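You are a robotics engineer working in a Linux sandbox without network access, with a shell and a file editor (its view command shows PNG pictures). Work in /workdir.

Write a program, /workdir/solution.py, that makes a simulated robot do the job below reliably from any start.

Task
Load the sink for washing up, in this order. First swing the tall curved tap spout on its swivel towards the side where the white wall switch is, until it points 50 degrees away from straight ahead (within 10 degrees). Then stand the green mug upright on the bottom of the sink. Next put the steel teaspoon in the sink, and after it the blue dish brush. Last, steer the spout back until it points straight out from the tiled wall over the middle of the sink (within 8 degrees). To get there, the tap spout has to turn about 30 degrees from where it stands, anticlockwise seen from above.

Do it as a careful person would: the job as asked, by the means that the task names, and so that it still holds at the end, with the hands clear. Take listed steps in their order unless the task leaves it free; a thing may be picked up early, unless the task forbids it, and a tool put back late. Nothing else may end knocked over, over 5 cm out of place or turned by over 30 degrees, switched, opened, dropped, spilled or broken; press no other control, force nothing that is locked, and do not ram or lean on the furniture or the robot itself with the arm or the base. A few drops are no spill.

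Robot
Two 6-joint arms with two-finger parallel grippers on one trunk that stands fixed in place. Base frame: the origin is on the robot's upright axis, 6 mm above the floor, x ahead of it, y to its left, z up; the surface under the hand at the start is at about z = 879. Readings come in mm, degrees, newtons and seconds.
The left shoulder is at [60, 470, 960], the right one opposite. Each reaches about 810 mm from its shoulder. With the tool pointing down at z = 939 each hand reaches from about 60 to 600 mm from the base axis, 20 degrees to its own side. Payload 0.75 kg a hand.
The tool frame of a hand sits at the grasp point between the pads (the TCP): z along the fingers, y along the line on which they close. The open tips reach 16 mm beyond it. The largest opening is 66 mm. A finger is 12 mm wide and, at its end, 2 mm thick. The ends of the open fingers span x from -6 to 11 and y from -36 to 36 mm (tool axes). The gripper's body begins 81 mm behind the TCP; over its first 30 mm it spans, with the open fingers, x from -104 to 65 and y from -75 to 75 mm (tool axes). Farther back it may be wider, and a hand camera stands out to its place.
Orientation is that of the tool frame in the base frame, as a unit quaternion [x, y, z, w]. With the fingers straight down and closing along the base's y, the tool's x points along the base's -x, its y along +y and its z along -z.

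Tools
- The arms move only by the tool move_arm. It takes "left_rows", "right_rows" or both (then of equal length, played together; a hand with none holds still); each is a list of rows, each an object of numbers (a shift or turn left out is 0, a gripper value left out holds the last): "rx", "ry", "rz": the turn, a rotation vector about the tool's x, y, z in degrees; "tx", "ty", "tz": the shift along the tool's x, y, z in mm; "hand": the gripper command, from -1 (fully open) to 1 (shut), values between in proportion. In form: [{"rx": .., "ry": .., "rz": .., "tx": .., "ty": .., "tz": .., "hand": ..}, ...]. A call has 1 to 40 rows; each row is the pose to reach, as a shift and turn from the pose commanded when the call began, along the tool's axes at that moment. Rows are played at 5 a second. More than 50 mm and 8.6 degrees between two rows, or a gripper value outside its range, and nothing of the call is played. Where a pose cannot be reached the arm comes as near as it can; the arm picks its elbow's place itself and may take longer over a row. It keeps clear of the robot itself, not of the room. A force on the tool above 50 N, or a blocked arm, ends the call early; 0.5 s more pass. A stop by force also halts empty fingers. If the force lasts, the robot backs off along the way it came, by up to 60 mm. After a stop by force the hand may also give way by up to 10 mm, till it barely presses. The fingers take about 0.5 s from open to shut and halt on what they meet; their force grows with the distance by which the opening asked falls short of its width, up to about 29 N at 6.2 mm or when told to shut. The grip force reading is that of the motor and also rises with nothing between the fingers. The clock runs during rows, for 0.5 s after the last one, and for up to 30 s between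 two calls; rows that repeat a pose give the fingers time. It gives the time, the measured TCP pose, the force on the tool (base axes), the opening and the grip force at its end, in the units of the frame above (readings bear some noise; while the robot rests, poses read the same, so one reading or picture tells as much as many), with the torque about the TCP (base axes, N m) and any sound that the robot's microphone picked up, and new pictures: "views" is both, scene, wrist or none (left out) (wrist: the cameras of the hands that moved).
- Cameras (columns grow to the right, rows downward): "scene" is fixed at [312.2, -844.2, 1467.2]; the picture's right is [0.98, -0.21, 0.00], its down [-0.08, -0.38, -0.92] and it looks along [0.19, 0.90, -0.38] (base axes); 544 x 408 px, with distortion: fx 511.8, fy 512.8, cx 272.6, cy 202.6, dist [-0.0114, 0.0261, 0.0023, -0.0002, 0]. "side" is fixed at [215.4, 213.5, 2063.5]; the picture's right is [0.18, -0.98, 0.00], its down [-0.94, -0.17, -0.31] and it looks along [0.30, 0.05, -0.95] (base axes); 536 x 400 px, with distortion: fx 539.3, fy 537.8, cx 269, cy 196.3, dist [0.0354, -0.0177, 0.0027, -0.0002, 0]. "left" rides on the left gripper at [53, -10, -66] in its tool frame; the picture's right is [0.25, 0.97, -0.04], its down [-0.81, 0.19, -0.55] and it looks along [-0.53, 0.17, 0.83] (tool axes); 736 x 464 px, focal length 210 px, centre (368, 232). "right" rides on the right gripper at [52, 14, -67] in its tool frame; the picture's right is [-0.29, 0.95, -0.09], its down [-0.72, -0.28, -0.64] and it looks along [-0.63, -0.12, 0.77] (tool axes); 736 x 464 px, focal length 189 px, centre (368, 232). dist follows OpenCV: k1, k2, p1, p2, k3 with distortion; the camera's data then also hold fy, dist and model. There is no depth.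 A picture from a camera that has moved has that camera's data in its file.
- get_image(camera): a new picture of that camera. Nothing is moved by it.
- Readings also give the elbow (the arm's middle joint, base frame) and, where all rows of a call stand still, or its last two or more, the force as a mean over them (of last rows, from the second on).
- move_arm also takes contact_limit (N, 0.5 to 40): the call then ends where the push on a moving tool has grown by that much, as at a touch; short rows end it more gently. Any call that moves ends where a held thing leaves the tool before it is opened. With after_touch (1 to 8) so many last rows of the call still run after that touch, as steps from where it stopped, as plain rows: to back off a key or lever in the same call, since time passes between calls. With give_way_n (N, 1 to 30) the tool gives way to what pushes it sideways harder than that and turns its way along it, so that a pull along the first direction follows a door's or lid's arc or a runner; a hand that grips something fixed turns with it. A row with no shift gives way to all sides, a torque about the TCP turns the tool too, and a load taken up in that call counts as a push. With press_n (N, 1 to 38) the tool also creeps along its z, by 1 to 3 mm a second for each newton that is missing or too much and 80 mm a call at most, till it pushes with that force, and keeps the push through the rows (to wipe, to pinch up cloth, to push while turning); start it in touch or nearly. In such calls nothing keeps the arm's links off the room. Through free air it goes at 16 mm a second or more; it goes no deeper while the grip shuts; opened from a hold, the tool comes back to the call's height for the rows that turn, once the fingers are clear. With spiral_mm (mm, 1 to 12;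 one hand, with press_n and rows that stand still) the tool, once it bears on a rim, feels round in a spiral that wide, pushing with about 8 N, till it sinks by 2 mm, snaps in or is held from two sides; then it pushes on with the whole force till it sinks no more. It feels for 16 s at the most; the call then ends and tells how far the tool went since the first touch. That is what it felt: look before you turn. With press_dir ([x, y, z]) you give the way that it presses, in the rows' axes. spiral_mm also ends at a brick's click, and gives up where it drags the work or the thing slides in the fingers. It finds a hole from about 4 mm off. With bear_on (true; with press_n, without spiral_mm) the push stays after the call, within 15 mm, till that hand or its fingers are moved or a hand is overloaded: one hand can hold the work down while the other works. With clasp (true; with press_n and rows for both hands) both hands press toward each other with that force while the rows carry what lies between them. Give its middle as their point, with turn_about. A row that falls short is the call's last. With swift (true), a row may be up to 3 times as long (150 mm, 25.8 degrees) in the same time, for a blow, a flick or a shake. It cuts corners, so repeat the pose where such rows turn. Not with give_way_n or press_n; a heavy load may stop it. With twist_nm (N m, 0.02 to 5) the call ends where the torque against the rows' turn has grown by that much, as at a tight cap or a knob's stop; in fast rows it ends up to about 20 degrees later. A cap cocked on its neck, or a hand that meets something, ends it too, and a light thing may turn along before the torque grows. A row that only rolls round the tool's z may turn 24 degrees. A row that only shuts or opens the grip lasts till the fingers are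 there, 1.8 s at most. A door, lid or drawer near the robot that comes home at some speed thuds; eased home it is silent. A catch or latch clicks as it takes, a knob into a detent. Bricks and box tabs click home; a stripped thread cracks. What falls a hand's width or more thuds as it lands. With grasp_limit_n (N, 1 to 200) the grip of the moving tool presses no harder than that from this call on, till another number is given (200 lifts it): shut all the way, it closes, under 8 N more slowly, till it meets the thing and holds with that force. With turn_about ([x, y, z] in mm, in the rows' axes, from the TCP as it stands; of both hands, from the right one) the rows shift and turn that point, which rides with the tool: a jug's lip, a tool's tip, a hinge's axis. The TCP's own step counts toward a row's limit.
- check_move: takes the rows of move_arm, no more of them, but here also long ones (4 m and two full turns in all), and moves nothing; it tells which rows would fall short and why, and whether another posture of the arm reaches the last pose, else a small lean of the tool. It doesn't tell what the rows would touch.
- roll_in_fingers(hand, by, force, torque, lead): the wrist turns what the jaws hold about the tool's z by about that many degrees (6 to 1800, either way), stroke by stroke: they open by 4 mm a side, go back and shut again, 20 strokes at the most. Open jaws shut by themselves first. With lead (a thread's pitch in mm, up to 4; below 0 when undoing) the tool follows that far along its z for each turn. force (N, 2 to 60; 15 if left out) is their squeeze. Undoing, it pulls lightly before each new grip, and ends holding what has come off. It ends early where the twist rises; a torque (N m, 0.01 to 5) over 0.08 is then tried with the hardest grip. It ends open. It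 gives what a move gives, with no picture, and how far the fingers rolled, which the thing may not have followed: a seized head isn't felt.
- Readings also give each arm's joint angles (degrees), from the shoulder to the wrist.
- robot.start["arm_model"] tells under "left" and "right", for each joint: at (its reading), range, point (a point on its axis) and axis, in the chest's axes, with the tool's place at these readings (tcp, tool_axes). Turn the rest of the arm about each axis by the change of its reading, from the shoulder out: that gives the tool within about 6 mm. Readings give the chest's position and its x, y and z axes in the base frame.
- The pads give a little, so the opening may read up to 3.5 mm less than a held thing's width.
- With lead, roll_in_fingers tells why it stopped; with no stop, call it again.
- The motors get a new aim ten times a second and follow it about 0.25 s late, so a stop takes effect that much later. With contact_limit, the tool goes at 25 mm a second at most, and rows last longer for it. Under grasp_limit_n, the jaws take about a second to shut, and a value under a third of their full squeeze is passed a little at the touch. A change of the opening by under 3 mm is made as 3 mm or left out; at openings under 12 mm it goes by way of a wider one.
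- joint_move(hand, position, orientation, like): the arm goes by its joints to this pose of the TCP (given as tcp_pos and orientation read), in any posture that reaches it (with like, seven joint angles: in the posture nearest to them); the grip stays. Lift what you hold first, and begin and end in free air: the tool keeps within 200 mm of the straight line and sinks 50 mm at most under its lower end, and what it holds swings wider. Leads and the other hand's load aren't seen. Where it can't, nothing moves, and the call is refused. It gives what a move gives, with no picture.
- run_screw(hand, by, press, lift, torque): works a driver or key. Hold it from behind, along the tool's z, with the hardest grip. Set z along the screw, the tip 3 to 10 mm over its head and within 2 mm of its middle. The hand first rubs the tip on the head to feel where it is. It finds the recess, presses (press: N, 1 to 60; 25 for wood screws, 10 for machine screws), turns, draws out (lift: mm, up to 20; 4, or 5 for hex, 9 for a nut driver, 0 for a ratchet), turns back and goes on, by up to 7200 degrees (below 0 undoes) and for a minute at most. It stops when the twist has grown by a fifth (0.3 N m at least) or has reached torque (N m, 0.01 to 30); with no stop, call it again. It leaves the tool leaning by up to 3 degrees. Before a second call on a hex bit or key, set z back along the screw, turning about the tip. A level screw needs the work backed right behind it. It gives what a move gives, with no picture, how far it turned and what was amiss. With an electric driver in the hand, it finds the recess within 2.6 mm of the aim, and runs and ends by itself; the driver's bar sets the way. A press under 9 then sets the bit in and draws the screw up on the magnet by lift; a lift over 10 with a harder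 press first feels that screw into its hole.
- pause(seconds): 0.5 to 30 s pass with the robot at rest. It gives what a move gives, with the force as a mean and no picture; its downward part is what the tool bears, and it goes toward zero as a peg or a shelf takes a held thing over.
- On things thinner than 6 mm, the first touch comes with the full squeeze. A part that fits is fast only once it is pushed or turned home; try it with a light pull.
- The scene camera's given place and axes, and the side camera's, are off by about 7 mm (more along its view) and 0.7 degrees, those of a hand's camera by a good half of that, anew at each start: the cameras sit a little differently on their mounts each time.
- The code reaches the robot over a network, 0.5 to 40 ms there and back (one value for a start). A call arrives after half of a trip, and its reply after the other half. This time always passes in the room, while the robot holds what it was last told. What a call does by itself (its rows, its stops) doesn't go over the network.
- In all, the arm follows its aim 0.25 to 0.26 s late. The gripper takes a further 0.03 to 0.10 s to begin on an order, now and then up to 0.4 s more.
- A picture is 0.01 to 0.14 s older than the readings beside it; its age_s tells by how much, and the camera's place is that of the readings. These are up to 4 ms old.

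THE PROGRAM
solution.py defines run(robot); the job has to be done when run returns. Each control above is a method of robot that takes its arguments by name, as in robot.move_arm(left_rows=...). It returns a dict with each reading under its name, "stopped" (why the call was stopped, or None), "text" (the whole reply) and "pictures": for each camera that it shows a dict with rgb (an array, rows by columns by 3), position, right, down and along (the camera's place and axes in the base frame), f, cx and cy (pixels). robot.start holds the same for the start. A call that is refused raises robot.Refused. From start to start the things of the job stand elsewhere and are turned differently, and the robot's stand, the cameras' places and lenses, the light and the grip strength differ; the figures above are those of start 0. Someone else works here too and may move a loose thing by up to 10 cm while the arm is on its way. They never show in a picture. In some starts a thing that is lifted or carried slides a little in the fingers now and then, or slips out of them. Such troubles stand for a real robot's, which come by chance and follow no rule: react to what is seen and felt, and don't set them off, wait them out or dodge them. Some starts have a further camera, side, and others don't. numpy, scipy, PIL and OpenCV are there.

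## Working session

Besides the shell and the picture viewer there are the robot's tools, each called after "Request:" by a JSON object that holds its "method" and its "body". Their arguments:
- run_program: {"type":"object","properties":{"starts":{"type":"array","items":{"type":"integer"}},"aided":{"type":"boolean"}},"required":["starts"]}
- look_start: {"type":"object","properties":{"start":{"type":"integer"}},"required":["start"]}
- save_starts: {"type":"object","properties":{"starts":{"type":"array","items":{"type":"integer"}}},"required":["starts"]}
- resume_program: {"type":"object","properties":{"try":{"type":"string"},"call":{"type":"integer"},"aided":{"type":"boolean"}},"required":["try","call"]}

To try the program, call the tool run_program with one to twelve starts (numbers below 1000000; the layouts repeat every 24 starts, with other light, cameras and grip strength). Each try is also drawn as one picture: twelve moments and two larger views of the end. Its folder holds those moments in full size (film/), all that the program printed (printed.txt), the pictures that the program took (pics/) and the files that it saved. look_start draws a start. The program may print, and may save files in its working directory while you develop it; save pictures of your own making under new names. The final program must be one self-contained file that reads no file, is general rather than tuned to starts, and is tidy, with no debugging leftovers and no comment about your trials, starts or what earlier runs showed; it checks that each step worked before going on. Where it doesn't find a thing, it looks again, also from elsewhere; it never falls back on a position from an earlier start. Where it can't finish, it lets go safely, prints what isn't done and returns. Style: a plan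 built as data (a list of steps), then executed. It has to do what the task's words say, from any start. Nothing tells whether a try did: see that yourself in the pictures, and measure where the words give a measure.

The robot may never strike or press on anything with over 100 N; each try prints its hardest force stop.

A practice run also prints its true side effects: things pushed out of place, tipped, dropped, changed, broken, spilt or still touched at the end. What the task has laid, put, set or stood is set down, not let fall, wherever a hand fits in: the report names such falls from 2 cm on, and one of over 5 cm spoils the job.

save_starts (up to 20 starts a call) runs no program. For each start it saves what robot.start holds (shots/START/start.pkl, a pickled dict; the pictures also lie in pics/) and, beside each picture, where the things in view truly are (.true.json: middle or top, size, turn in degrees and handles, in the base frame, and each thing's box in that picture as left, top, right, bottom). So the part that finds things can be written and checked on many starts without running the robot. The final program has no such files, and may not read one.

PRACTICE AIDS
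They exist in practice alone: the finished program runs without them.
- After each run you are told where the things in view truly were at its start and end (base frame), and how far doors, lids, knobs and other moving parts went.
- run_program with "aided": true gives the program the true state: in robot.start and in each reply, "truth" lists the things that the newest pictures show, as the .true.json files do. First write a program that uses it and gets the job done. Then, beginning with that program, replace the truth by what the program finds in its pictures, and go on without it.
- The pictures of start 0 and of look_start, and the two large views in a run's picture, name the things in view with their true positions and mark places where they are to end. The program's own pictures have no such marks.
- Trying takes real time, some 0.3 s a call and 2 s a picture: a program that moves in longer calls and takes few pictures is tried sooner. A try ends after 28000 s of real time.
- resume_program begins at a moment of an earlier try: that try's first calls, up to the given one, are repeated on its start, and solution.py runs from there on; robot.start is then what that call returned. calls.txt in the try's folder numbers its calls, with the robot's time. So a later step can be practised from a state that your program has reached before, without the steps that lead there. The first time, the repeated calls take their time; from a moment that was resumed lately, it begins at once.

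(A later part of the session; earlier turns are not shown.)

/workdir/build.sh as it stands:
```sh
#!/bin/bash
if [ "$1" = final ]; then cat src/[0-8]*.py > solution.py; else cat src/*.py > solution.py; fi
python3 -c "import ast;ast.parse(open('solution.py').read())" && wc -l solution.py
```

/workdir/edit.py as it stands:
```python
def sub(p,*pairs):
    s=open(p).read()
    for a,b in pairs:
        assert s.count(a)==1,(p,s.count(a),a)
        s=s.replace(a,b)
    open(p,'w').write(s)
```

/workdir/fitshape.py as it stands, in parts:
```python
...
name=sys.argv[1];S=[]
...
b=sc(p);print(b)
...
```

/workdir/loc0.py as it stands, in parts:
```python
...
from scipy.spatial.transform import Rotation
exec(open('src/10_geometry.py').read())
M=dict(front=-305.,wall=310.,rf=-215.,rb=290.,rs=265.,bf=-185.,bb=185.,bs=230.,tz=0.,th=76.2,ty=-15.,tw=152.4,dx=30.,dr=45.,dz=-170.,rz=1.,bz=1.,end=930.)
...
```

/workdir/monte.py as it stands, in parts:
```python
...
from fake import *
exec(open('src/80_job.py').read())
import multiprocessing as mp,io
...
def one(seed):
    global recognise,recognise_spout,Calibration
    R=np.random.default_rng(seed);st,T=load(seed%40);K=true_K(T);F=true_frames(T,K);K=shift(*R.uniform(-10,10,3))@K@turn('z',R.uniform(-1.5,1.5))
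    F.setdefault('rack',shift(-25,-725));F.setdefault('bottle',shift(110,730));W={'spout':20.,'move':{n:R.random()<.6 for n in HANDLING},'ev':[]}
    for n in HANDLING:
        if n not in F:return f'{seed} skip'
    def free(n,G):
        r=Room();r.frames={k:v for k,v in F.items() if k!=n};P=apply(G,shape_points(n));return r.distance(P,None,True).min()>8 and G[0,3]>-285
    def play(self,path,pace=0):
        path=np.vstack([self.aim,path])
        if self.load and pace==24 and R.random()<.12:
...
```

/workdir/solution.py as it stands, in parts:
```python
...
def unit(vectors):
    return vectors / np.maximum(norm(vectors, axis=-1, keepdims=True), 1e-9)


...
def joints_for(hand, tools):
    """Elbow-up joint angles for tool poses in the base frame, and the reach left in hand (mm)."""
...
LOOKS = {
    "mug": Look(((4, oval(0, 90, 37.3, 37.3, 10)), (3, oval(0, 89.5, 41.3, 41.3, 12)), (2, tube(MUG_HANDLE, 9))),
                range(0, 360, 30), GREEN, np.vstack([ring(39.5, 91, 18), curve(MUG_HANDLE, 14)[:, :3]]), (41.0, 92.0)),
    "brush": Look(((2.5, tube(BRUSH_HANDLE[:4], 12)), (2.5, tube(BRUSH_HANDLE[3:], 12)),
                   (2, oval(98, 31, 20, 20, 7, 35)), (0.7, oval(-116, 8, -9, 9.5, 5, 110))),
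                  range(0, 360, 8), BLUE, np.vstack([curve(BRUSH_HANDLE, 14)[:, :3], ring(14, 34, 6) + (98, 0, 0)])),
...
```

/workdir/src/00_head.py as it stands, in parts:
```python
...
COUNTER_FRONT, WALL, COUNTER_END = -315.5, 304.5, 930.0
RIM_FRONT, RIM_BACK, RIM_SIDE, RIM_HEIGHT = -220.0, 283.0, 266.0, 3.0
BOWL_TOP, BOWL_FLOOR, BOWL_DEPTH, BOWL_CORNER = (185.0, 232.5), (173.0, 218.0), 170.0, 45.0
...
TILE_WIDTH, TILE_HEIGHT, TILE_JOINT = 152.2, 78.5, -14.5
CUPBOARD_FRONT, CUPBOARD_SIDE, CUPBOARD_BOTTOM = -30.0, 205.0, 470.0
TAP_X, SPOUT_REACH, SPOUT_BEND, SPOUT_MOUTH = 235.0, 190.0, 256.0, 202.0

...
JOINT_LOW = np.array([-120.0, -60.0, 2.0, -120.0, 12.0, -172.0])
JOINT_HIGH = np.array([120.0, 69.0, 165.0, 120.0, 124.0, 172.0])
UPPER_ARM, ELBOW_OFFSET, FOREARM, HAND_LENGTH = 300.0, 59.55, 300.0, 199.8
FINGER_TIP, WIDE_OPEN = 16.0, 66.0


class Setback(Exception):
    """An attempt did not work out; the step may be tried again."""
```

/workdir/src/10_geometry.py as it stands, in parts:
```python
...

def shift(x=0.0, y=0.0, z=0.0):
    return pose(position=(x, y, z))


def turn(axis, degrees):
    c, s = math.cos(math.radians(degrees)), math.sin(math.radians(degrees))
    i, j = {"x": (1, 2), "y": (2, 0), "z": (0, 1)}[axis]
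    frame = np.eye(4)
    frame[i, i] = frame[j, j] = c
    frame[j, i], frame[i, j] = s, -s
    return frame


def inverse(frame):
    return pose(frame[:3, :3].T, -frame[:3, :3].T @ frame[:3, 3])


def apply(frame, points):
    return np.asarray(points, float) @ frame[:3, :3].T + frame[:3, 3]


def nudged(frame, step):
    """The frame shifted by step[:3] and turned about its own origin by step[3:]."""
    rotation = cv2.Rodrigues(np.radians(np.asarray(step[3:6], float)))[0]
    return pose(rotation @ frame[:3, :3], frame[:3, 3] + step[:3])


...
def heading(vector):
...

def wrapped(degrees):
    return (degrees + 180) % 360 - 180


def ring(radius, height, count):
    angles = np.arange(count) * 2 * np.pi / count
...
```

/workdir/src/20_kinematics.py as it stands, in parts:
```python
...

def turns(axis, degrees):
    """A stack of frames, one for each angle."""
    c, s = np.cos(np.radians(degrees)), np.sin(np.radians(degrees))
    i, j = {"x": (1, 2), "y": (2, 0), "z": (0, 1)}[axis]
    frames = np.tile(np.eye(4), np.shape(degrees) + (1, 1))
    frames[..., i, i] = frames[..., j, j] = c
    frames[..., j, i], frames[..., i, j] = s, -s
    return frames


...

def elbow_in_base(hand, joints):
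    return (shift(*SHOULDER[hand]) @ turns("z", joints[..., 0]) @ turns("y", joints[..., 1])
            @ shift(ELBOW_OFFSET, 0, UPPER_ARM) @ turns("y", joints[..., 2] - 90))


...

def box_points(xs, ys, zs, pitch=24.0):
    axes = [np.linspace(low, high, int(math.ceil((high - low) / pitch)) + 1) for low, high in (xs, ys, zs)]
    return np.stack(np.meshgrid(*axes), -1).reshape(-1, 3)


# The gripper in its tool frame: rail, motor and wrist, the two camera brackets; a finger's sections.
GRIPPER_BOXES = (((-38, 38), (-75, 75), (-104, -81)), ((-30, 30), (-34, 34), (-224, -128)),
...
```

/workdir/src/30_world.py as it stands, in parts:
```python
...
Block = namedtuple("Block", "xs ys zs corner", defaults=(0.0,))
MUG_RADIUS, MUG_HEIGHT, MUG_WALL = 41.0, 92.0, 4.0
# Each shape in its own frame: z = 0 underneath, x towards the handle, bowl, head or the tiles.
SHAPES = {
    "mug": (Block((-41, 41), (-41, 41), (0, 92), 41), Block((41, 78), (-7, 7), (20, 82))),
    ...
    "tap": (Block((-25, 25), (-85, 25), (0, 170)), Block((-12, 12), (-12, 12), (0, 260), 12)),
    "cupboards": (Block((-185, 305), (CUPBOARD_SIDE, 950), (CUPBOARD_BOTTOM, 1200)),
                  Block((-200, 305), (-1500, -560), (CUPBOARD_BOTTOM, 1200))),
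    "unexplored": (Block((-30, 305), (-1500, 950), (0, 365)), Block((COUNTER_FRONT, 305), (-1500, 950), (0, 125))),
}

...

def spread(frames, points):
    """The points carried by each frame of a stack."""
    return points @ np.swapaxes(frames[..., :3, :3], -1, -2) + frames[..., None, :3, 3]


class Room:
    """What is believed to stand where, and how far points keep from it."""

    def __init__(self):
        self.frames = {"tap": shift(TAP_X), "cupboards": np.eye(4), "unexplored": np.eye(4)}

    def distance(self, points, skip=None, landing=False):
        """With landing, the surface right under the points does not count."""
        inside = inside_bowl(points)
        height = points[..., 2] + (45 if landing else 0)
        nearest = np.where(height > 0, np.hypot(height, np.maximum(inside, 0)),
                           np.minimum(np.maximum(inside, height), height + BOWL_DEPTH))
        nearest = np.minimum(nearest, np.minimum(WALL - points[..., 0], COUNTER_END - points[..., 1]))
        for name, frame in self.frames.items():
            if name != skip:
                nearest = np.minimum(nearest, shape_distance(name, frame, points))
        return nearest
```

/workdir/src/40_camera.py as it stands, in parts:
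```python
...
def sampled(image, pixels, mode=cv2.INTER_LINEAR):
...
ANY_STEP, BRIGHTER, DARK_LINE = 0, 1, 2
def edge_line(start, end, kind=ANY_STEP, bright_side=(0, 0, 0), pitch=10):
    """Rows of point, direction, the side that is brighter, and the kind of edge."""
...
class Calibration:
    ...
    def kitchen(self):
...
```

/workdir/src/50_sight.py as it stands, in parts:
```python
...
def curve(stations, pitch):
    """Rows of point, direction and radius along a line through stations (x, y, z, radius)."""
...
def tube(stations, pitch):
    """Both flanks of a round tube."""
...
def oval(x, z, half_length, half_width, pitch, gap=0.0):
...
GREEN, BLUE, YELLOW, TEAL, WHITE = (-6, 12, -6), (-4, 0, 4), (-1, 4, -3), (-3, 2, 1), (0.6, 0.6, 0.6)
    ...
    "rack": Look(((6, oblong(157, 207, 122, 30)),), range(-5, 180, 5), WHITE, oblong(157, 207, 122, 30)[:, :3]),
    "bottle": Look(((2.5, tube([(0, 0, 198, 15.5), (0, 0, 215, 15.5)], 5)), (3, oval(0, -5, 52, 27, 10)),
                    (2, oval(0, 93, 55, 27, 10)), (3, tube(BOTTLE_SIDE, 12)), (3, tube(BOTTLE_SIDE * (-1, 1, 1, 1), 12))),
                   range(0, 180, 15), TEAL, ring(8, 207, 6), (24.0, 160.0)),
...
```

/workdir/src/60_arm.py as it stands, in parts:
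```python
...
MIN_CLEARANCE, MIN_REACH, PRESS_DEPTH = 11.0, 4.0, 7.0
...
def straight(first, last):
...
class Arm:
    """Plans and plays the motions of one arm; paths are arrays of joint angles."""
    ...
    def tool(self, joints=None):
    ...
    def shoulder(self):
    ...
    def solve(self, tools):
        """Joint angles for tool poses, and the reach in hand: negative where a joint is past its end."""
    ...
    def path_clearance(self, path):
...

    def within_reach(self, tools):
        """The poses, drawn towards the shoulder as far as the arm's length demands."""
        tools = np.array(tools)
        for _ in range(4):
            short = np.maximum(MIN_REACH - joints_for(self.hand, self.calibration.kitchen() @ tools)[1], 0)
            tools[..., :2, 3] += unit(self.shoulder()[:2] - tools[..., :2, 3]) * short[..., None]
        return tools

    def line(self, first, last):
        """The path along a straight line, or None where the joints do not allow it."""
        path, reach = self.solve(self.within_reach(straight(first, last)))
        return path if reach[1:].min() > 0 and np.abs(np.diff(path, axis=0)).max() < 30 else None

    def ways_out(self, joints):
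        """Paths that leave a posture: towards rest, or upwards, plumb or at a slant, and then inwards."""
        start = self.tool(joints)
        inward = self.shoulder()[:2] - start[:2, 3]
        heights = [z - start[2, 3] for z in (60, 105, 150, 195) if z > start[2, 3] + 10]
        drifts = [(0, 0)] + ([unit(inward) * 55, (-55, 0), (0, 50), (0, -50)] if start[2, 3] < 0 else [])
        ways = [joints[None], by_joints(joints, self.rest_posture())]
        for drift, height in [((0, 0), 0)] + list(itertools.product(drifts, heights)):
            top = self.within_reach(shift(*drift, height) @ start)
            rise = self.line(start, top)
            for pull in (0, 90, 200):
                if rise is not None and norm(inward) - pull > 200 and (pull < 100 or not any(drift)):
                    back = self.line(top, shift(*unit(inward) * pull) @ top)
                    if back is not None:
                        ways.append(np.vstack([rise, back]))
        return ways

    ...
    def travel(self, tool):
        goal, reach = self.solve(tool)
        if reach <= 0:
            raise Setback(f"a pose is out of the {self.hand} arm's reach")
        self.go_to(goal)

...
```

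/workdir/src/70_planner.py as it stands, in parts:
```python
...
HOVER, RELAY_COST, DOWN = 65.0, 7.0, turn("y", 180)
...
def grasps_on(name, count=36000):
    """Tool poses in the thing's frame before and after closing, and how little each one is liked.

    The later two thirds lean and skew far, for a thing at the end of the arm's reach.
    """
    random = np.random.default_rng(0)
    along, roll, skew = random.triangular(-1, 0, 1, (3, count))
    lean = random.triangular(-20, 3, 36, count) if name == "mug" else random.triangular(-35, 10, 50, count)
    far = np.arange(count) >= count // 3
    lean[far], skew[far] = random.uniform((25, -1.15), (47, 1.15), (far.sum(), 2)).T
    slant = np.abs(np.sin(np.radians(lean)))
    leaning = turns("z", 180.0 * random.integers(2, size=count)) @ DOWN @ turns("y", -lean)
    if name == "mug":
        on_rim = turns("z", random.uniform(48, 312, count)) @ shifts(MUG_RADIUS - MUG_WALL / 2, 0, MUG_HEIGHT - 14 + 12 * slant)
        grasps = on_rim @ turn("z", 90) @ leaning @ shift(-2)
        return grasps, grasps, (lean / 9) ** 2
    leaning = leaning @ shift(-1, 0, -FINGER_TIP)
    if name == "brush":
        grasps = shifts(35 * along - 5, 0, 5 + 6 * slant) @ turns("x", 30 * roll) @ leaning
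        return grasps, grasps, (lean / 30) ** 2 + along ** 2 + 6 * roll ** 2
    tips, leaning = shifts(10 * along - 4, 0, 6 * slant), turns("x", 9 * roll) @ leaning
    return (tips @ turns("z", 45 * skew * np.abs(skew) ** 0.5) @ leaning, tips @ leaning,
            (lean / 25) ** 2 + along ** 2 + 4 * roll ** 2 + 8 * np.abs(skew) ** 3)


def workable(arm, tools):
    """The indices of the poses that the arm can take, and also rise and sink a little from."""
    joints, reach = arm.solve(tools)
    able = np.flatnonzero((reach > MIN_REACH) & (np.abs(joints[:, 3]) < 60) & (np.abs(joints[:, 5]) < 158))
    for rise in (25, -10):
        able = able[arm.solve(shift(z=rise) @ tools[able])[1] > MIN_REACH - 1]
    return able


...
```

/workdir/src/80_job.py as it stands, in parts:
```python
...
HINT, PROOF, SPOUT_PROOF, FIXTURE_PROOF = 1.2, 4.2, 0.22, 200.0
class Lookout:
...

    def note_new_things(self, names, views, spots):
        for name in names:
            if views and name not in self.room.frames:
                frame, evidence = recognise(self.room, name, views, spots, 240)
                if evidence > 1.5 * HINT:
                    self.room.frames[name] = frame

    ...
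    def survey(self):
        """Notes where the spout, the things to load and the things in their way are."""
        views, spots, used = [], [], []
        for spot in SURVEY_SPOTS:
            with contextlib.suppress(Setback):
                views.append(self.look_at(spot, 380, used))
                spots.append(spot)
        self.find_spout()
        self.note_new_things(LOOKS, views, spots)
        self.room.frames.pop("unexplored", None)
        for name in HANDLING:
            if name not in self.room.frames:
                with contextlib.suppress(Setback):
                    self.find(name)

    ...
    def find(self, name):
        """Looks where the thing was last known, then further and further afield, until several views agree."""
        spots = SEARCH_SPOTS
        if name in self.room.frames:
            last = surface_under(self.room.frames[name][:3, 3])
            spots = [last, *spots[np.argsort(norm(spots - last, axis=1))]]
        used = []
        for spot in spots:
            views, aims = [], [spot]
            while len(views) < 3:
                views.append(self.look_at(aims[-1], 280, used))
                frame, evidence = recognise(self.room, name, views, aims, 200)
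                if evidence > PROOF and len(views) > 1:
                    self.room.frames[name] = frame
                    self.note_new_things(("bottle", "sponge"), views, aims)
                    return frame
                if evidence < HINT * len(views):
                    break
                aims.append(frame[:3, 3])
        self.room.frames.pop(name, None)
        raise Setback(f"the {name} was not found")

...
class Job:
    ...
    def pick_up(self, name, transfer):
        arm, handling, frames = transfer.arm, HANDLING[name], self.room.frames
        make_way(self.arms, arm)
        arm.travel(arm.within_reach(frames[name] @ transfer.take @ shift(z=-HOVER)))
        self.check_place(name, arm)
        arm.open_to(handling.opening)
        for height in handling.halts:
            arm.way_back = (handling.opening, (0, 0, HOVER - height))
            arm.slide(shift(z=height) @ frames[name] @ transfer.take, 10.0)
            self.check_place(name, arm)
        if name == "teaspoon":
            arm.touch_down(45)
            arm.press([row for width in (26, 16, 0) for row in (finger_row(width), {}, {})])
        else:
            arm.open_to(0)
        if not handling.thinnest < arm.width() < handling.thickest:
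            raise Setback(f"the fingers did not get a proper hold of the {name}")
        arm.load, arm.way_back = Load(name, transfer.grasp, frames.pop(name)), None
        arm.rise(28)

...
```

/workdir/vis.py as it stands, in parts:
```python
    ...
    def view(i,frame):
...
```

```bash
cd /workdir && python3 - <<'E'
from edit import sub
import re,glob
g=open('src/10_geometry.py').read();k=open('src/20_kinematics.py').read()
old=g[g.index('def shift('):g.index('def inverse')]
new='''def shift(x=0.0, y=0.0, z=0.0):
    """A shifted frame; arrays give a stack of them."""
    positions = np.stack(np.broadcast_arrays(x, y, z), -1)
    frames = np.zeros(positions.shape[:-1] + (1, 1)) + np.eye(4)
    frames[..., :3, 3] = positions
    return frames


def turn(axis, degrees):
    """A turned frame; an array gives a stack of them."""
    c, s = np.cos(np.radians(degrees)), np.sin(np.radians(degrees))
    i, j = {"x": (1, 2), "y": (2, 0), "z": (0, 1)}[axis]
    frames = np.zeros(np.shape(degrees) + (1, 1)) + np.eye(4)
    frames[..., i, i] = frames[..., j, j] = c
    frames[..., j, i], frames[..., i, j] = s, -s
    return frames


'''
box=k[k.index('def box_points'):k.index('# The gripper in its tool')]
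w=open('src/30_world.py').read();spr=w[w.index('def spread('):w.index('class Room')]
sub('src/10_geometry.py',(old,new),('def wrapped(degrees):\n    return (degrees + 180) % 360 - 180\n\n\n',box),('def nudged(',spr+'def nudged('))
sub('src/30_world.py',(spr,''))
sub('src/20_kinematics.py',(k[k.index('def turns('):k.index('def elbow_in_base')],''),(box,''))
for f in glob.glob('src/*.py')+['t.py','fitshape.py']:
    s=open(f).read();open(f,'w').write(re.sub(r'\b(turn|shift)s\(',r'\1(',s))
sub('src/80_job.py',("def note_new_things(self, names, views, spots):","def note_new_things(self, names, views, spots, needed):"),
("if evidence > 1.5 * HINT:","if evidence > needed:"),("(LOOKS, views, spots)","(LOOKS, views, spots, HINT)"),('"sponge"), views, aims)','"sponge"), views, aims, 2 * HINT)'))
E
cat > lint.py <<'E'
import ast,collections
src=open('solution.py').read();t=ast.parse(src)
loads=collections.Counter(n.id for n in ast.walk(t) if isinstance(n,ast.Name) and isinstance(n.ctx,ast.Load))
attrs=collections.Counter(n.attr for n in ast.walk(t) if isinstance(n,ast.Attribute) and isinstance(n.ctx,ast.Load))
for n in ast.walk(t):
    if isinstance(n,ast.Name) and isinstance(n.ctx,ast.Store) and not loads[n.id] and not attrs[n.id] and n.id!='_':print('unused',n.id,n.lineno)
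    if isinstance(n,(ast.FunctionDef,ast.ClassDef)) and not loads[n.name] and not attrs[n.name] and n.name[0]!='_':print('unused def',n.name)
    if isinstance(n,ast.Attribute) and isinstance(n.ctx,ast.Store) and not attrs[n.attr]:print('unused attr',n.attr)
    if isinstance(n,ast.alias) and not loads[n.asname or n.name]:print('unused import',n.name)
    if isinstance(n,ast.FunctionDef):
        L={m.id for m in ast.walk(n) if isinstance(m,ast.Name) and isinstance(m.ctx,ast.Load)}
        for m in ast.walk(n):
            i=m.id if isinstance(m,ast.Name) else m.arg if isinstance(m,ast.arg) else None
            if i and i not in L and i not in('_','self'):print('unused local',n.name,i)
for i,l in enumerate(src.split('\n'),1):
    if len(l)>120:print(i,len(l),l)
E
./build.sh final; python3 lint.py; cat o1.txt
```

```text
1452 solution.py
unused RIM_HEIGHT 20
unused CUPBOARD_FRONT 24
350 127     for course, kind, bright in ((1, DARK_LINE, 0), (2, DARK_LINE, 0), (3, DARK_LINE, 0), (4, BRIGHTER, -1), (5, BRIGHTER, 1)):
351 123         rows += edge_line((WALL, -1100, course * TILE_HEIGHT), (WALL, 900, course * TILE_HEIGHT), kind, (0, 0, bright), 20)
376 122     usable = ndimage.minimum_filter1d(sampled(view.unhidden, patch, cv2.INTER_NEAREST).min(2), 7, axis=1, mode="constant")
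514 123     return curve([(x * half_length, y * half_width, z, 0) for x, y in ((1, 1), (-1, 1), (-1, -1), (1, -1), (1, 1))], pitch)
522 122 MUG_HANDLE = [(x, 0, z, 4.8) for x, z in ((46, 22), (61, 22), (71, 28), (74, 40), (74, 60), (69, 71), (58, 77), (46, 78))]
536 122                     (2, oval(0, 93, 55, 27, 10)), (3, tube(BOTTLE_SIDE, 12)), (3, tube(BOTTLE_SIDE * (-1, 1, 1, 1), 12))),
538 122     "sponge": Look(((6, oblong(44, 30, 31, 10)),), range(0, 180, 15), YELLOW, box_points((-38, 38), (-24, 24), (31, 31))),
988 126         on_rim = turn("z", random.uniform(48, 312, count)) @ shift(MUG_RADIUS - MUG_WALL / 2, 0, MUG_HEIGHT - 14 + 12 * slant)
1080 122         best = best[np.unique((np.linspace(0, 1, keep) ** 2 * (len(best) - 1)).astype(int))] if len(best) > keep else best
40 ok; 41 ok; 42 ok; 43 ok; 44 ok; 45 ok; 
```

```bash
cd /workdir && python3 - <<'E'
from edit import sub
sub('src/00_head.py',("RIM_FRONT, RIM_BACK, RIM_SIDE, RIM_HEIGHT = -220.0, 283.0, 266.0, 3.0","RIM_FRONT, RIM_BACK, RIM_SIDE = -220.0, 283.0, 266.0"),
("CUPBOARD_FRONT, CUPBOARD_SIDE, CUPBOARD_BOTTOM = -30.0, 205.0, 470.0\n",""))
sub('src/30_world.py',('''    "cupboards": (Block((-185, 305), (CUPBOARD_SIDE, 950), (CUPBOARD_BOTTOM, 1200)),
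                  Block((-200, 305), (-1500, -560), (CUPBOARD_BOTTOM, 1200))),
    "unexplored": (Block((-30, 305), (-1500, 950), (0, 365)), Block((COUNTER_FRONT, 305), (-1500, 950), (0, 125))),
''','''    "cupboards": (Block((-185, WALL), (205, 950), (470, 1200)), Block((-200, WALL), (-1500, -560), (470, 1200))),
    "unexplored": (Block((-30, WALL), (-1500, 950), (0, 365)), Block((COUNTER_FRONT, WALL), (-1500, 950), (0, 125))),
'''),
("# Each shape in its own frame: z = 0 underneath, x towards the handle, bowl, head or the tiles.\n",
"# Each shape in its own frame: z = 0 underneath, x towards the handle, bowl, head or the tiles. The cupboards\n# include room for doors that stand ajar; the hands keep out of the unexplored space until it has been seen.\n"))
sub('src/40_camera.py',
('''    for course, kind, bright in ((1, DARK_LINE, 0), (2, DARK_LINE, 0), (3, DARK_LINE, 0), (4, BRIGHTER, -1), (5, BRIGHTER, 1)):
        rows += edge_line((WALL, -1100, course * TILE_HEIGHT), (WALL, 900, course * TILE_HEIGHT), kind, (0, 0, bright), 20)
''','''    for course, bright in enumerate((0, 0, 0, -1, 1), 1):
        z = course * TILE_HEIGHT
        rows += edge_line((WALL, -1100, z), (WALL, 900, z), BRIGHTER if bright else DARK_LINE, (0, 0, bright), 20)
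'''),
('''    usable = ndimage.minimum_filter1d(sampled(view.unhidden, patch, cv2.INTER_NEAREST).min(2), 7, axis=1, mode="constant")
''','''    unhidden = sampled(view.unhidden, patch, cv2.INTER_NEAREST).min(2)
    usable = ndimage.minimum_filter1d(unhidden, 7, axis=1, mode="constant")
'''))
sub('src/50_sight.py',
('''    return curve([(x * half_length, y * half_width, z, 0) for x, y in ((1, 1), (-1, 1), (-1, -1), (1, -1), (1, 1))], pitch)
''','''    corners = ((1, 1), (-1, 1), (-1, -1), (1, -1), (1, 1))
    return curve([(x * half_length, y * half_width, z, 0) for x, y in corners], pitch)
'''),
("(71, 28), (74, 40), (74, 60), (69, 71)","(71, 28), (74, 40),\n                                          (74, 60), (69, 71)"),
('''(3, oval(0, -5, 52, 27, 10)),
                    (2, oval(0, 93, 55, 27, 10)), (3, tube(''','''
                    (3, oval(0, -5, 52, 27, 10)), (2, oval(0, 93, 55, 27, 10)),
                    (3, tube('''),("5)), \n","5)),\n"),
('''31, 10)),), range(0, 180, 15), YELLOW''','''31, 10)),),
                   range(0, 180, 15), YELLOW'''))
sub('src/70_planner.py',
('''        on_rim = turn("z", random.uniform(48, 312, count)) @ shift(MUG_RADIUS - MUG_WALL / 2, 0, MUG_HEIGHT - 14 + 12 * slant)
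        grasps = on_rim @ turn("z", 90)''','''        on_rim = shift(MUG_RADIUS - MUG_WALL / 2, 0, MUG_HEIGHT - 14 + 12 * slant)
        grasps = turn("z", random.uniform(48, 312, count)) @ on_rim @ turn("z", 90)'''),
('''        best = best[np.unique((np.linspace(0, 1, keep) ** 2 * (len(best) - 1)).astype(int))] if len(best) > keep else best
''','''        if len(best) > keep:
            best = best[np.unique((np.linspace(0, 1, keep) ** 2 * (len(best) - 1)).astype(int))]
'''))
E
./build.sh final; python3 lint.py; tail -c 300 solution.py | cat -A | tail -3; sleep 540; cat o1.txt
```

```text
1458 solution.py
    undone = list(itertools.dropwhile(job.carry_out, PLAN))$
    job.withdraw()$
    print("Not done: " + "; ".join(step.wording for step in undone) if undone else "All steps are done.")$
40 ok; 41 ok; 42 ok; 43 ok; 44 ok; 45 ok; 46 ok; 47 ok; 48 ok; 49 ok; 51 ok; 50 ok; 52 ok; 53 ok; 54 ok; 55 ok; 56 ok; 57 ok; 58 ok; 59 ok; 60 ok; 61 ok; 62 ok; 64 ok; 63 ok; 65 ok; 66 ok; 68 ok; 67 ok; 69 ok; 70 ok; 71 ok; 72 ok; 74 ok; 73 ok; 75 ok; 76 ok; 77 ok; 
78 ["a straight move is out of the left arm's reach", 'All steps are done.'] ['move mug [-103.  396.]|-11', 'move teaspoon [ 94. 467.]|-81', 'move brush [ -47. -386.]|-113']
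; 79 ok; 
```

```bash
cd /workdir && cat > t.py <<'E'
import monte,traceback
from monte import *
_s=Arm.slide
def slide(self,tool,pace=14.):
    try:_s(self,tool,pace)
    except Setback:
        p,r=self.solve(self.within_reach(straight(self.tool(self.aim),tool)))
        print([f.name for f in traceback.extract_stack()[-4:]],self.tool(self.aim)[:3,3],np.c_[p,r],file=sys.stderr);raise
Arm.slide=slide
for s in sys.argv[1:]:print(one(int(s)))
E
OMP_NUM_THREADS=1 python3 t.py 14 78
```

```text
14 ["a straight move is out of the left arm's reach", 'All steps are done.'] ['move teaspoon [-25. 451.]|-92']


78 ["a straight move is out of the left arm's reach", 'All steps are done.'] ['move mug [-103.  396.]|-11', 'move teaspoon [ 94. 467.]|-81', 'move brush [ -47. -386.]|-113']
['load', 'set_down', 'let_go', 'slide'] [-266.6 -257.6   19.8] [[-51.6  43.8  57.8  -8.1 115.   40.8  49.4]
 [-51.6  43.3  56.8  -8.2 116.5  40.5  47.3]
 [-51.6  42.9  55.7  -8.4 118.   40.3  45. ]
 [-51.6  42.5  54.4  -8.5 119.6  40.   42.5]
 [-51.6  42.2  53.   -8.6 121.3  39.7  39.8]
 [-51.6  42.   51.5  -8.8 123.   39.4  37. ]
 [-51.6  41.9  49.8  -9.  124.8  39.1  -1. ]]
['load', 'set_down', 'let_go', 'slide'] [-75.8 368.6  17.3] [[ 42.9  51.8  41.5  -8.1 116.4 156.7  21. ]
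 [ 42.9  51.6  39.9  -8.2 118.2 156.4  18.8]
 [ 42.9  51.6  38.   -8.3 120.  156.1  16.5]
 [ 42.9  51.7  35.9  -8.5 122.  155.7  14. ]
 [ 42.9  52.   33.5  -8.7 124.2 155.4  -1. ]
 [ 42.9  52.5  30.6  -9.  126.5 154.9  -1. ]
 [ 42.9  53.4  26.9  -9.3 129.3 154.3  -1. ]]
```

```bash
cd /workdir && python3 - <<'E'
from edit import sub
import re
s=open('src/60_arm.py').read()
old=s[s.index('    def within_reach'):s.index('    def ways_out')]
sub('src/60_arm.py',(old,'''    def within_reach(self, tools):
        """The poses, drawn towards the shoulder as far as the arm's length demands."""
        tools = np.array(tools)
        for _ in range(4):
            short = np.maximum(MIN_REACH - joints_for(self.hand, self.calibration.kitchen() @ tools)[1], 0)
            tools[..., :2, 3] += unit(self.shoulder()[:2] - tools[..., :2, 3]) * short[..., None]
        return tools

    def postures_near(self, tools):
        """Joint angles that come close to the poses, or None where a joint ends too early for that."""
        exact = self.solve(self.within_reach(tools))[0]
        postures = np.clip(exact, JOINT_LOW, JOINT_HIGH)
        return postures if np.abs(postures - exact).max() < 7 else None

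    def line(self, first, last):
        """The path along a straight line, or None where the joints do not allow it."""
        path = self.postures_near(straight(first, last))
        return path if path is not None and np.abs(np.diff(path, axis=0)).max() < 30 else None

'''),
('''        goal, reach = self.solve(tool)
        if reach <= 0:
''','''        goal = self.postures_near(tool)
        if goal is None:
'''))
sub('src/80_job.py',("arm.travel(arm.within_reach(frames[name] @ transfer.take @ shift(z=-HOVER)))","arm.travel(frames[name] @ transfer.take @ shift(z=-HOVER))"))
for f in('src/40_camera.py','src/70_planner.py'):
    s=open(f).read();s=re.sub(r'    random = np.random.default_rng\(\d\)\n','',s);s=re.sub(r'(?<![.\w])random\.','DICE.',s);open(f,'w').write(s)
sub('src/00_head.py',("FINGER_TIP, WIDE_OPEN = 16.0, 66.0\n","FINGER_TIP, WIDE_OPEN = 16.0, 66.0\n\n# Draws the candidates that the searches and the planner choose from.\nDICE = np.random.default_rng(0)\n"))
sub('monte.py',("global recognise,recognise_spout,Calibration\n","global recognise,recognise_spout,Calibration,DICE\n    DICE=np.random.default_rng(seed+999)\n"))
E
./build.sh final; python3 lint.py; grep -n "DICE\|random" solution.py | cut -c1-110; cat o1.txt | tail -2; pkill -f monte.py; export OMP_NUM_THREADS=1 OPENBLAS_NUM_THREADS=1; nohup python3 monte.py '[14,78,*range(100,260)]' > o1.txt 2>&1 &
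```

```text
1462 solution.py
39:DICE = np.random.default_rng(0)
408:        steps = DICE.multivariate_normal(np.zeros(6), spread_of_pose, tries) * scatter
993:    along, roll, skew = DICE.triangular(-1, 0, 1, (3, count))
994:    lean = DICE.triangular(-20, 3, 36, count) if name == "mug" else DICE.triangular(-35, 10, 50, count)
996:    lean[far], skew[far] = DICE.uniform((25, -1.15), (47, 1.15), (far.sum(), 2)).T
998:    leaning = turn("z", 180.0 * DICE.integers(2, size=count)) @ DOWN @ turn("y", -lean)
1001:        grasps = turn("z", DICE.uniform(48, 312, count)) @ on_rim @ turn("z", 90) @ leaning @ shift(-2)
1078:        which = DICE.choice(len(grasps), count, p=odds / odds.sum())
1079:        x, y = (DICE.uniform(25 - half, half - 25, count) for half in BOWL_FLOOR)
1080:        targets = shift(x, y, -BOWL_DEPTH) @ turn("z", DICE.uniform(0, 360, count))
1128:    x = np.where(DICE.random(count) < 0.6, DICE.uniform(-275, -260, count), DICE.uniform(-270, 50, count)
1129:    frames = shift(x, DICE.uniform(-480, 480, count)) @ turn("z", DICE.uniform(0, 360, count))
1166:    lean, swing, roll, distance = DICE.uniform((0, -40, -100, 0.85 * away), (55, 40, 100, 560), (count, 4
78 ["a straight move is out of the left arm's reach", 'All steps are done.'] ['move mug [-103.  396.]|-11', 'move teaspoon [ 94. 467.]|-81', 'move brush [ -47. -386.]|-113']
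; 79 ok; 80 ok; 81 ok; 82 ok; 83 ok; 84 ok; 85 ok; 86 ok; 
```

```bash
cd /workdir; while pgrep -f "python3 monte" >/dev/null; do sleep 10; if [ $(grep -o ';' o1.txt | wc -l) -ge 162 ]; then break; fi; done; cat o1.txt
```

```text
(no output)
```

```bash
cd /workdir; ps aux | grep -c "monte"; tail -c 600 o1.txt
```

```text
4
14 ok; 78 ok; 100 ok; 101 ok; 102 ok; 103 ok; 104 ok; 106 ok; 105 ok; 108 ok; 107 ok; 110 ok; 109 ok; 111 ok; 112 ok; 113 ok; 114 ok; 115 ok; 116 ok; 117 ok; 118 ok; 119 ok; 120 ok; 121 ok; 122 ok; 123 ok; 124 ok; 126 ok; 125 ok; 127 ok; 128 ok; 129 ok; 131 ok; 130 ok; 132 ok; 133 ok; 135 ok; 134 ok; 136 ok; 137 ok; 138 ok; 139 ok; 
```

```bash
cd /workdir; for i in $(seq 300); do sleep 10; if [ $(grep -o '; ' o1.txt | wc -l) -ge 162 ]; then break; fi; done; cat o1.txt
```

```text
Still running in the background as job /tmp/bash_jobs.1000/10a852e4277e (pid 6284).
```

```bash
cd /workdir; sleep 60; grep -o '; ' o1.txt | wc -l; sed 's/[0-9]* ok; //g' o1.txt
```

```text
163

179 ['no clear way for the left arm', 'All steps are done.'] ['move teaspoon [127. 445.]|-6', 'move brush [-135. -390.]|-28']
; 
198 ['no way was found to bring the brush into the sink', 'put the dish brush in the sink; swing the spout back over the middle of the sink'] ['move brush [  70. -384.]|-131']
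; 
```

```bash
cd /workdir && cat > t.py <<'E'
import monte,traceback
from monte import *
_s=Arm.route
def route(self,goal):
    try:return _s(self,goal)
    except Setback:
        print([f.name for f in traceback.extract_stack()[-6:]],self.tool(self.aim)[:3,3],self.aim,self.tool(goal)[:3,3],goal,self.path_clearance(np.array([self.aim,goal])),file=sys.stderr);raise
Arm.route=route
_c=monte.choose_transfer
def ch(arms,room,name,later):
    t=_c(arms,room,name,later)
    if t is None:
        F=room.frames[name];print([(round(norm((F[:3,3]-a.shoulder())[:2])),round(heading(F[:3,3]-a.shoulder())-heading(F[:3,0]))) for a in arms],file=sys.stderr)
    return t
monte.choose_transfer=ch
print(one(int(sys.argv[1])))
E
export OMP_NUM_THREADS=1; python3 t.py 179 & python3 t.py 198 2>&1 | uniq; wait
```

```text
179 ['no clear way for the left arm', 'All steps are done.'] ['move teaspoon [127. 445.]|-6', 'move brush [-135. -390.]|-28']

[(728, 90), (773, 167)]

198 ['no way was found to bring the brush into the sink', 'put the dish brush in the sink; swing the spout back over the middle of the sink'] ['move brush [  70. -384.]|-131']
['carry_out', 'load', 'set_down', 'travel', 'go_to', 'route'] [ 14.7 383.6 108.8] [-17.5  44.4  33.    7.3  93.4 -37.9] [-68.1 119.3 -63.2] [-38.4  66.   24.4  -8.9  81.9  49.4] [28.  16.6]
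```

```bash
cd /workdir && python3 - <<'E'
from edit import sub
s=open('src/70_planner.py').read()
old=s[s.index('    leaning = leaning @ shift(-1, 0, -FINGER_TIP)'):s.index('def workable')]
sub('src/70_planner.py',(old,'''    if name == "brush":
        tips, most_roll, most_skew = shift(35 * along - 5, 0, 5 + 6 * slant), 30, 22
        liking = (lean / 30) ** 2 + 6 * roll ** 2
    else:
        tips, most_roll, most_skew = shift(10 * along - 4, 0, 6 * slant), 9, 45
        liking = (lean / 25) ** 2 + 4 * roll ** 2
    leaning = turn("x", most_roll * roll) @ leaning @ shift(-1, 0, -FINGER_TIP)
    askew = turn("z", most_skew * skew * np.abs(skew) ** 0.5)
    return tips @ askew @ leaning, tips @ leaning, liking + along ** 2 + 8 * np.abs(skew) ** 3


'''))
E
python3 reach_test.py brush 500 620 690 720 745; python3 reach_test.py teaspoon 500 720; ./build.sh; python3 lint.py | grep -v "^[0-9]"
```

```text
500: 11/-0/0 r123 | 5/3/1 r108 | 4/-1/0 r81 | 3/1/1 r83 | 3/1/-1 r87 | 9/-0/-0 r110 | 
620: 14/4/0 r28 | 13/-3/-3 r31 | 15/-4/2 r16 | 13/13/-2 r19 | 13/7/-1 r19 | 16/3/-0 r30 | 
690: 28/3/-0 r25 | 26/-9/-0 r13 | 30/-21/-2 r12 | 30/-29/1 r10 | 30/21/-1 r16 | 33/7/-0 r17 | 
720: 34/2/2 r15 | 33/-11/0 r18 | 36/-25/-0 r9 | 45/29/-25 r7 | 37/-29/-1 r14 | 35/7/-5 r8 | 
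745: 36/1/0 r17 | 37/-11/6 r13 | 42/-27/21 r7 |   --  | 46/29/-15 r16 | 40/11/-2 r8 | 
500: 3/1/0 r105 | 1/-0/-1 r91 | 1/0/1 r92 | 3/-0/3 r90 | 2/-0/0 r82 | 2/0/1 r78 | 
720: 35/-0/-4 r8 | 36/-1/19 r10 | 40/-0/38 r8 | 43/6/-55 r7 | 41/1/-38 r8 | 39/-1/-14 r7 | 
1522 solution.py
unused local say n
unused local say k
unused local recognise_spout F
```

Request:
{"method": "run_program", "body": {"starts": [77,78,66,84,85,86], "aided": true}}

```text
start 77: the program ran to its end; ended at 409 s after 187 calls; force stops 0; side effects: none; picture: runs/017_start77/film.png
truly, at the start (base frame, mm): tap spout middle [748.0, -157.0, 1148.0], turned to 20.0 degrees (shut 0.0, open 60.0); mug middle [491.0, 201.0, 922.0], turned -126.0 degrees; sink bowl inside top [589.0, -118.0, 706.0], turned -94.0 degrees; teaspoon middle [697.0, 291.0, 879.0], turned -170.0 degrees; dish brush middle [441.0, -537.0, 895.0], turned 92.0 degrees; sponge middle [504.0, 390.0, 892.0]; surface spray trigger middle [703.0, 639.0, 1101.0], turned to -0.0 degrees (shut 0.0, open 20.0)
truly, at the end (base frame, mm): tap spout middle [745.0, -130.0, 1148.0], turned to 0.5 degrees (shut 0.0, open 60.0); mug middle [527.0, -68.0, 752.0], turned 49.0 degrees; sink bowl inside top [589.0, -118.0, 706.0], turned -94.0 degrees; teaspoon middle [503.0, -211.0, 709.0], turned 139.0 degrees; dish brush middle [627.0, -215.0, 725.0], turned -145.0 degrees; sponge middle [504.0, 390.0, 892.0]
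truly, parts that move: tap spout turns from 0 (shut) to 60 (open) degrees: 20 at the start, 0.5 to 49.6 on the way, 0.5 at the end; surface spray trigger turns from 0 (shut) to 20 (open) degrees: -0 at the start, -0 to -0 on the way, -0 at the end; dishwasher program dial turns from 0 (shut) to 240 (open) degrees: 0 at the start, 0 to 0 on the way, 0 at the end; tap lever turns from 0 (shut) to 40 (open) degrees: 0 at the start, 0 to 0 on the way, 0 at the end; second sink counter drawer slides from 0 (shut) to 475 (open) mm: 0 at the start, 0 to 0 on the way, 0 at the end; right sink counter sink cupboard door turns from 0 (shut) to 94 (open) degrees: 0 at the start, 0 to 0 on the way, 0 at the end
All steps are done.

start 78: the program ran to its end; ended at 338 s after 151 calls; force stops 0; side effects: none; picture: runs/017_start78/film.png
truly, at the start (base frame, mm): tap spout middle [737.0, -91.0, 1154.0], turned to 20.0 degrees (shut 0.0, open 60.0); mug middle [285.0, 275.0, 928.0], turned 76.0 degrees; sink bowl inside top [573.0, -80.0, 712.0], turned -85.0 degrees; teaspoon middle [503.0, 244.0, 885.0], turned 139.0 degrees; dish brush middle [409.0, -471.0, 902.0], turned 55.0 degrees; sponge middle [309.0, 440.0, 898.0]; surface spray trigger middle [549.0, 692.0, 1107.0], turned to -0.0 degrees (shut 0.0, open 20.0); surface spray middle [577.0, 669.0, 1017.0], turned -40.0 degrees
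truly, at the end (base frame, mm): tap spout middle [729.0, -65.0, 1154.0], turned to -0.1 degrees (shut 0.0, open 60.0); mug middle [542.0, 57.0, 758.0], turned 3.0 degrees; sink bowl inside top [573.0, -80.0, 712.0], turned -85.0 degrees; teaspoon middle [498.0, -64.0, 715.0], turned 7.0 degrees; dish brush middle [573.0, -179.0, 732.0], turned 27.0 degrees; sponge middle [309.0, 440.0, 898.0]; surface spray trigger middle [549.0, 692.0, 1107.0], turned to -0.0 degrees (shut 0.0, open 20.0); surface spray middle [577.0, 669.0, 1017.0], turned -40.0 degrees
truly, parts that move: tap spout turns from 0 (shut) to 60 (open) degrees: 20 at the start, -0.1 to 49 on the way, -0.1 at the end; surface spray trigger turns from 0 (shut) to 20 (open) degrees: -0 at the start, -0 to -0 on the way, -0 at the end; tap lever turns from 0 (shut) to 40 (open) degrees: 0 at the start, 0 to 0 on the way, 0 at the end; left sink counter sink cupboard door turns from 0 (shut) to 94 (open) degrees: 0 at the start, 0 to 0 on the way, 0 at the end; right sink counter sink cupboard door turns from 0 (shut) to 94 (open) degrees: 0 at the start, 0 to 0 on the way, 0 at the end
All steps are done.

start 66: the program ran to its end; ended at 377 s after 167 calls; force stops 0; side effects: none; picture: runs/017_start66/film.png
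truly, at the start (base frame, mm): tap spout middle [697.0, 253.0, 1148.0], turned to 20.0 degrees (shut 0.0, open 60.0); mug middle [312.0, 599.0, 922.0], turned 67.0 degrees; sink bowl inside top [534.0, 272.0, 706.0], turned -87.0 degrees; teaspoon middle [600.0, 732.0, 879.0], turned -113.0 degrees; dish brush middle [577.0, -139.0, 895.0], turned -14.0 degrees; dish rack middle [647.0, -447.0, 938.0], turned -87.0 degrees
truly, at the end (base frame, mm): tap spout middle [691.0, 279.0, 1148.0], turned to 0.6 degrees (shut 0.0, open 60.0); mug middle [634.0, 378.0, 752.0], turned -45.0 degrees; sink bowl inside top [534.0, 272.0, 706.0], turned -87.0 degrees; teaspoon middle [469.0, 360.0, 709.0], turned -75.0 degrees; dish brush middle [521.0, 200.0, 725.0], turned -55.0 degrees; dishwasher program dial middle [268.0, -445.0, 757.0], turned to 0.0 degrees (shut 0.0, open 240.0); sponge middle [377.0, 738.0, 892.0]; dish rack middle [647.0, -447.0, 938.0], turned -87.0 degrees
truly, parts that move: tap spout turns from 0 (shut) to 60 (open) degrees: 20 at the start, 0.6 to 50.6 on the way, 0.6 at the end; surface spray trigger turns from 0 (shut) to 20 (open) degrees: -0 at the start, -0 to -0 on the way, -0 at the end; tap lever turns from 0 (shut) to 40 (open) degrees: 0 at the start, 0 to 0 on the way, 0 at the end; second sink counter drawer slides from 0 (shut) to 475 (open) mm: 0 at the start, 0 to 0 on the way, 0 at the end; left sink counter sink cupboard door turns from 0 (shut) to 94 (open) degrees: 0 at the start, 0 to 0 on the way, 0 at the end; sink light switch slides from 0 (shut) to 10 (open) mm: 10 at the start, 10 to 10 on the way, 10 at the end; right sink counter sink cupboard door turns from 0 (shut) to 94 (open) degrees: 0 at the start,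 0 to 0 on the way, 0 at the end; dishwasher program dial turns from 0 (shut) to 240 (open) degrees: 0 at the start, 0 to 0 on the way, 0 at the end
Setback while trying to put the teaspoon in the sink: the teaspoon is not where it was
All steps are done.

start 84: the program ran to its end; ended at 769 s after 270 calls; force stops 0; side effects: none; picture: runs/017_start84/film.png
truly, at the start (base frame, mm): tap spout middle [779.0, -143.0, 1150.0], turned to 20.0 degrees (shut 0.0, open 60.0); mug middle [313.0, 191.0, 924.0], turned -62.0 degrees; sink bowl inside top [616.0, -136.0, 708.0], turned -83.0 degrees; teaspoon middle [443.0, 302.0, 882.0], turned -99.0 degrees; dish brush middle [536.0, -447.0, 898.0], turned 1.0 degrees; sponge middle [301.0, 339.0, 894.0]; surface spray trigger middle [660.0, 572.0, 1103.0], turned to -0.0 degrees (shut 0.0, open 20.0); surface spray middle [634.0, 546.0, 1013.0], turned -135.0 degrees
truly, at the end (base frame, mm): tap spout middle [806.0, -173.0, 1150.0], turned to 49.8 degrees (shut 0.0, open 60.0); mug middle [313.0, 191.0, 924.0], turned -62.0 degrees; sink bowl inside top [616.0, -136.0, 708.0], turned -83.0 degrees; teaspoon middle [443.0, 302.0, 882.0], turned -99.0 degrees; dish brush middle [536.0, -447.0, 898.0], turned 1.0 degrees; sponge middle [301.0, 339.0, 894.0]; surface spray middle [634.0, 545.0, 1013.0], turned -134.0 degrees; surface spray trigger middle [660.0, 572.0, 1103.0], turned to -0.0 degrees (shut 0.0, open 20.0)
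truly, parts that move: tap spout turns from 0 (shut) to 60 (open) degrees: 20 at the start, 19.5 to 49.8 on the way, 49.8 at the end; surface spray trigger turns from 0 (shut) to 20 (open) degrees: -0 at the start, -0 to -0 on the way, -0 at the end; tap lever turns from 0 (shut) to 40 (open) degrees: 0 at the start, 0 to 0 on the way, 0 at the end; top sink counter drawer slides from 0 (shut) to 475 (open) mm: 0 at the start, 0 to 0 on the way, 0 at the end; sink light switch slides from 0 (shut) to 10 (open) mm: 10 at the start, 10 to 10 on the way, 10 at the end
Setback while trying to stand the mug in the sink: the mug was not found
Setback while trying to stand the mug in the sink: the mug was not found
Setback while trying to stand the mug in the sink: the mug was not found
Setback while trying to stand the mug in the sink: the mug was not found
Setback while trying to stand the mug in the sink: the mug was not found
Setback while trying to stand the mug in the sink: the mug was not found
Setback while trying to stand the mug in the sink: the mug was not found
Not done: stand the mug in the sink; put the teaspoon in the sink; put the dish brush in the sink; swing the spout back over the middle of the sink

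start 85: the program ran to its end; ended at 397 s after 183 calls; force stops 0; side effects: none; picture: runs/017_start85/film.png
truly, at the start (base frame, mm): tap spout middle [722.0, -192.0, 1158.0], turned to 20.0 degrees (shut 0.0, open 60.0); mug middle [494.0, 203.0, 931.0], turned -88.0 degrees; sink bowl inside top [561.0, -158.0, 715.0], turned -93.0 degrees; teaspoon middle [646.0, 294.0, 889.0], turned 11.0 degrees; dish brush middle [511.0, -524.0, 905.0], turned 177.0 degrees; sponge middle [469.0, 381.0, 902.0]; surface spray trigger middle [650.0, 599.0, 1111.0], turned to -0.0 degrees (shut 0.0, open 20.0); surface spray middle [670.0, 569.0, 1020.0], turned -57.0 degrees
truly, at the end (base frame, mm): tap spout middle [718.0, -166.0, 1158.0], turned to 0.3 degrees (shut 0.0, open 60.0); mug middle [479.0, -50.0, 761.0], turned -74.0 degrees; sink bowl inside top [561.0, -158.0, 715.0], turned -93.0 degrees; teaspoon middle [485.0, -237.0, 719.0], turned 108.0 degrees; dish brush middle [574.0, -270.0, 735.0], turned -156.0 degrees; sponge middle [469.0, 381.0, 902.0]; surface spray trigger middle [650.0, 599.0, 1111.0], turned to -0.0 degrees (shut 0.0, open 20.0); surface spray middle [670.0, 569.0, 1020.0], turned -57.0 degrees
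truly, parts that move: tap spout turns from 0 (shut) to 60 (open) degrees: 20 at the start, 0.3 to 49.4 on the way, 0.3 at the end; surface spray trigger turns from 0 (shut) to 20 (open) degrees: -0 at the start, -0 to -0 on the way, -0 at the end; tap lever turns from 0 (shut) to 40 (open) degrees: 0 at the start, 0 to 0 on the way, 0 at the end
All steps are done.

start 86: the program ran to its end; ended at 300 s after 134 calls; force stops 0; side effects: none; picture: runs/017_start86/film.png
truly, at the start (base frame, mm): tap spout middle [700.0, 392.0, 1165.0], turned to 20.0 degrees (shut 0.0, open 60.0); mug middle [422.0, 711.0, 939.0], turned 22.0 degrees; sink bowl inside top [537.0, 406.0, 722.0], turned -85.0 degrees; teaspoon middle [549.0, 897.0, 896.0], turned -164.0 degrees; dish brush middle [590.0, 23.0, 912.0], turned -112.0 degrees; dishwasher program dial middle [291.0, -318.0, 774.0], turned to 0.0 degrees (shut 0.0, open 240.0)
truly, at the end (base frame, mm): tap spout middle [693.0, 419.0, 1165.0], turned to -0.5 degrees (shut 0.0, open 60.0); mug middle [605.0, 529.0, 769.0], turned -43.0 degrees; sink bowl inside top [537.0, 406.0, 722.0], turned -85.0 degrees; teaspoon middle [578.0, 280.0, 726.0], turned 79.0 degrees; dish brush middle [439.0, 400.0, 742.0], turned 90.0 degrees; dishwasher program dial middle [291.0, -318.0, 774.0], turned to 0.0 degrees (shut 0.0, open 240.0)
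truly, parts that move: tap spout turns from 0 (shut) to 60 (open) degrees: 20 at the start, -0.5 to 49.6 on the way, -0.5 at the end; dishwasher program dial turns from 0 (shut) to 240 (open) degrees: 0 at the start, 0 to 0 on the way, 0 at the end; tap lever turns from 0 (shut) to 40 (open) degrees: 0 at the start, 0 to 0 on the way, 0 at the end; top sink counter drawer slides from 0 (shut) to 475 (open) mm: 0 at the start, 0 to 0 on the way, 0 at the end; surface spray trigger turns from 0 (shut) to 20 (open) degrees: -0 at the start, -0 to -0 on the way, -0 at the end; sink light switch slides from 0 (shut) to 10 (open) mm: 10 at the start, 10 to 10 on the way, 10 at the end; left sink counter sink cupboard door turns from 0 (shut) to 94 (open) degrees: 0 at the start, 0 to 0 on the way, 0 at the end
Setback while trying to put the teaspoon in the sink: the teaspoon is not where it was
All steps are done.
```

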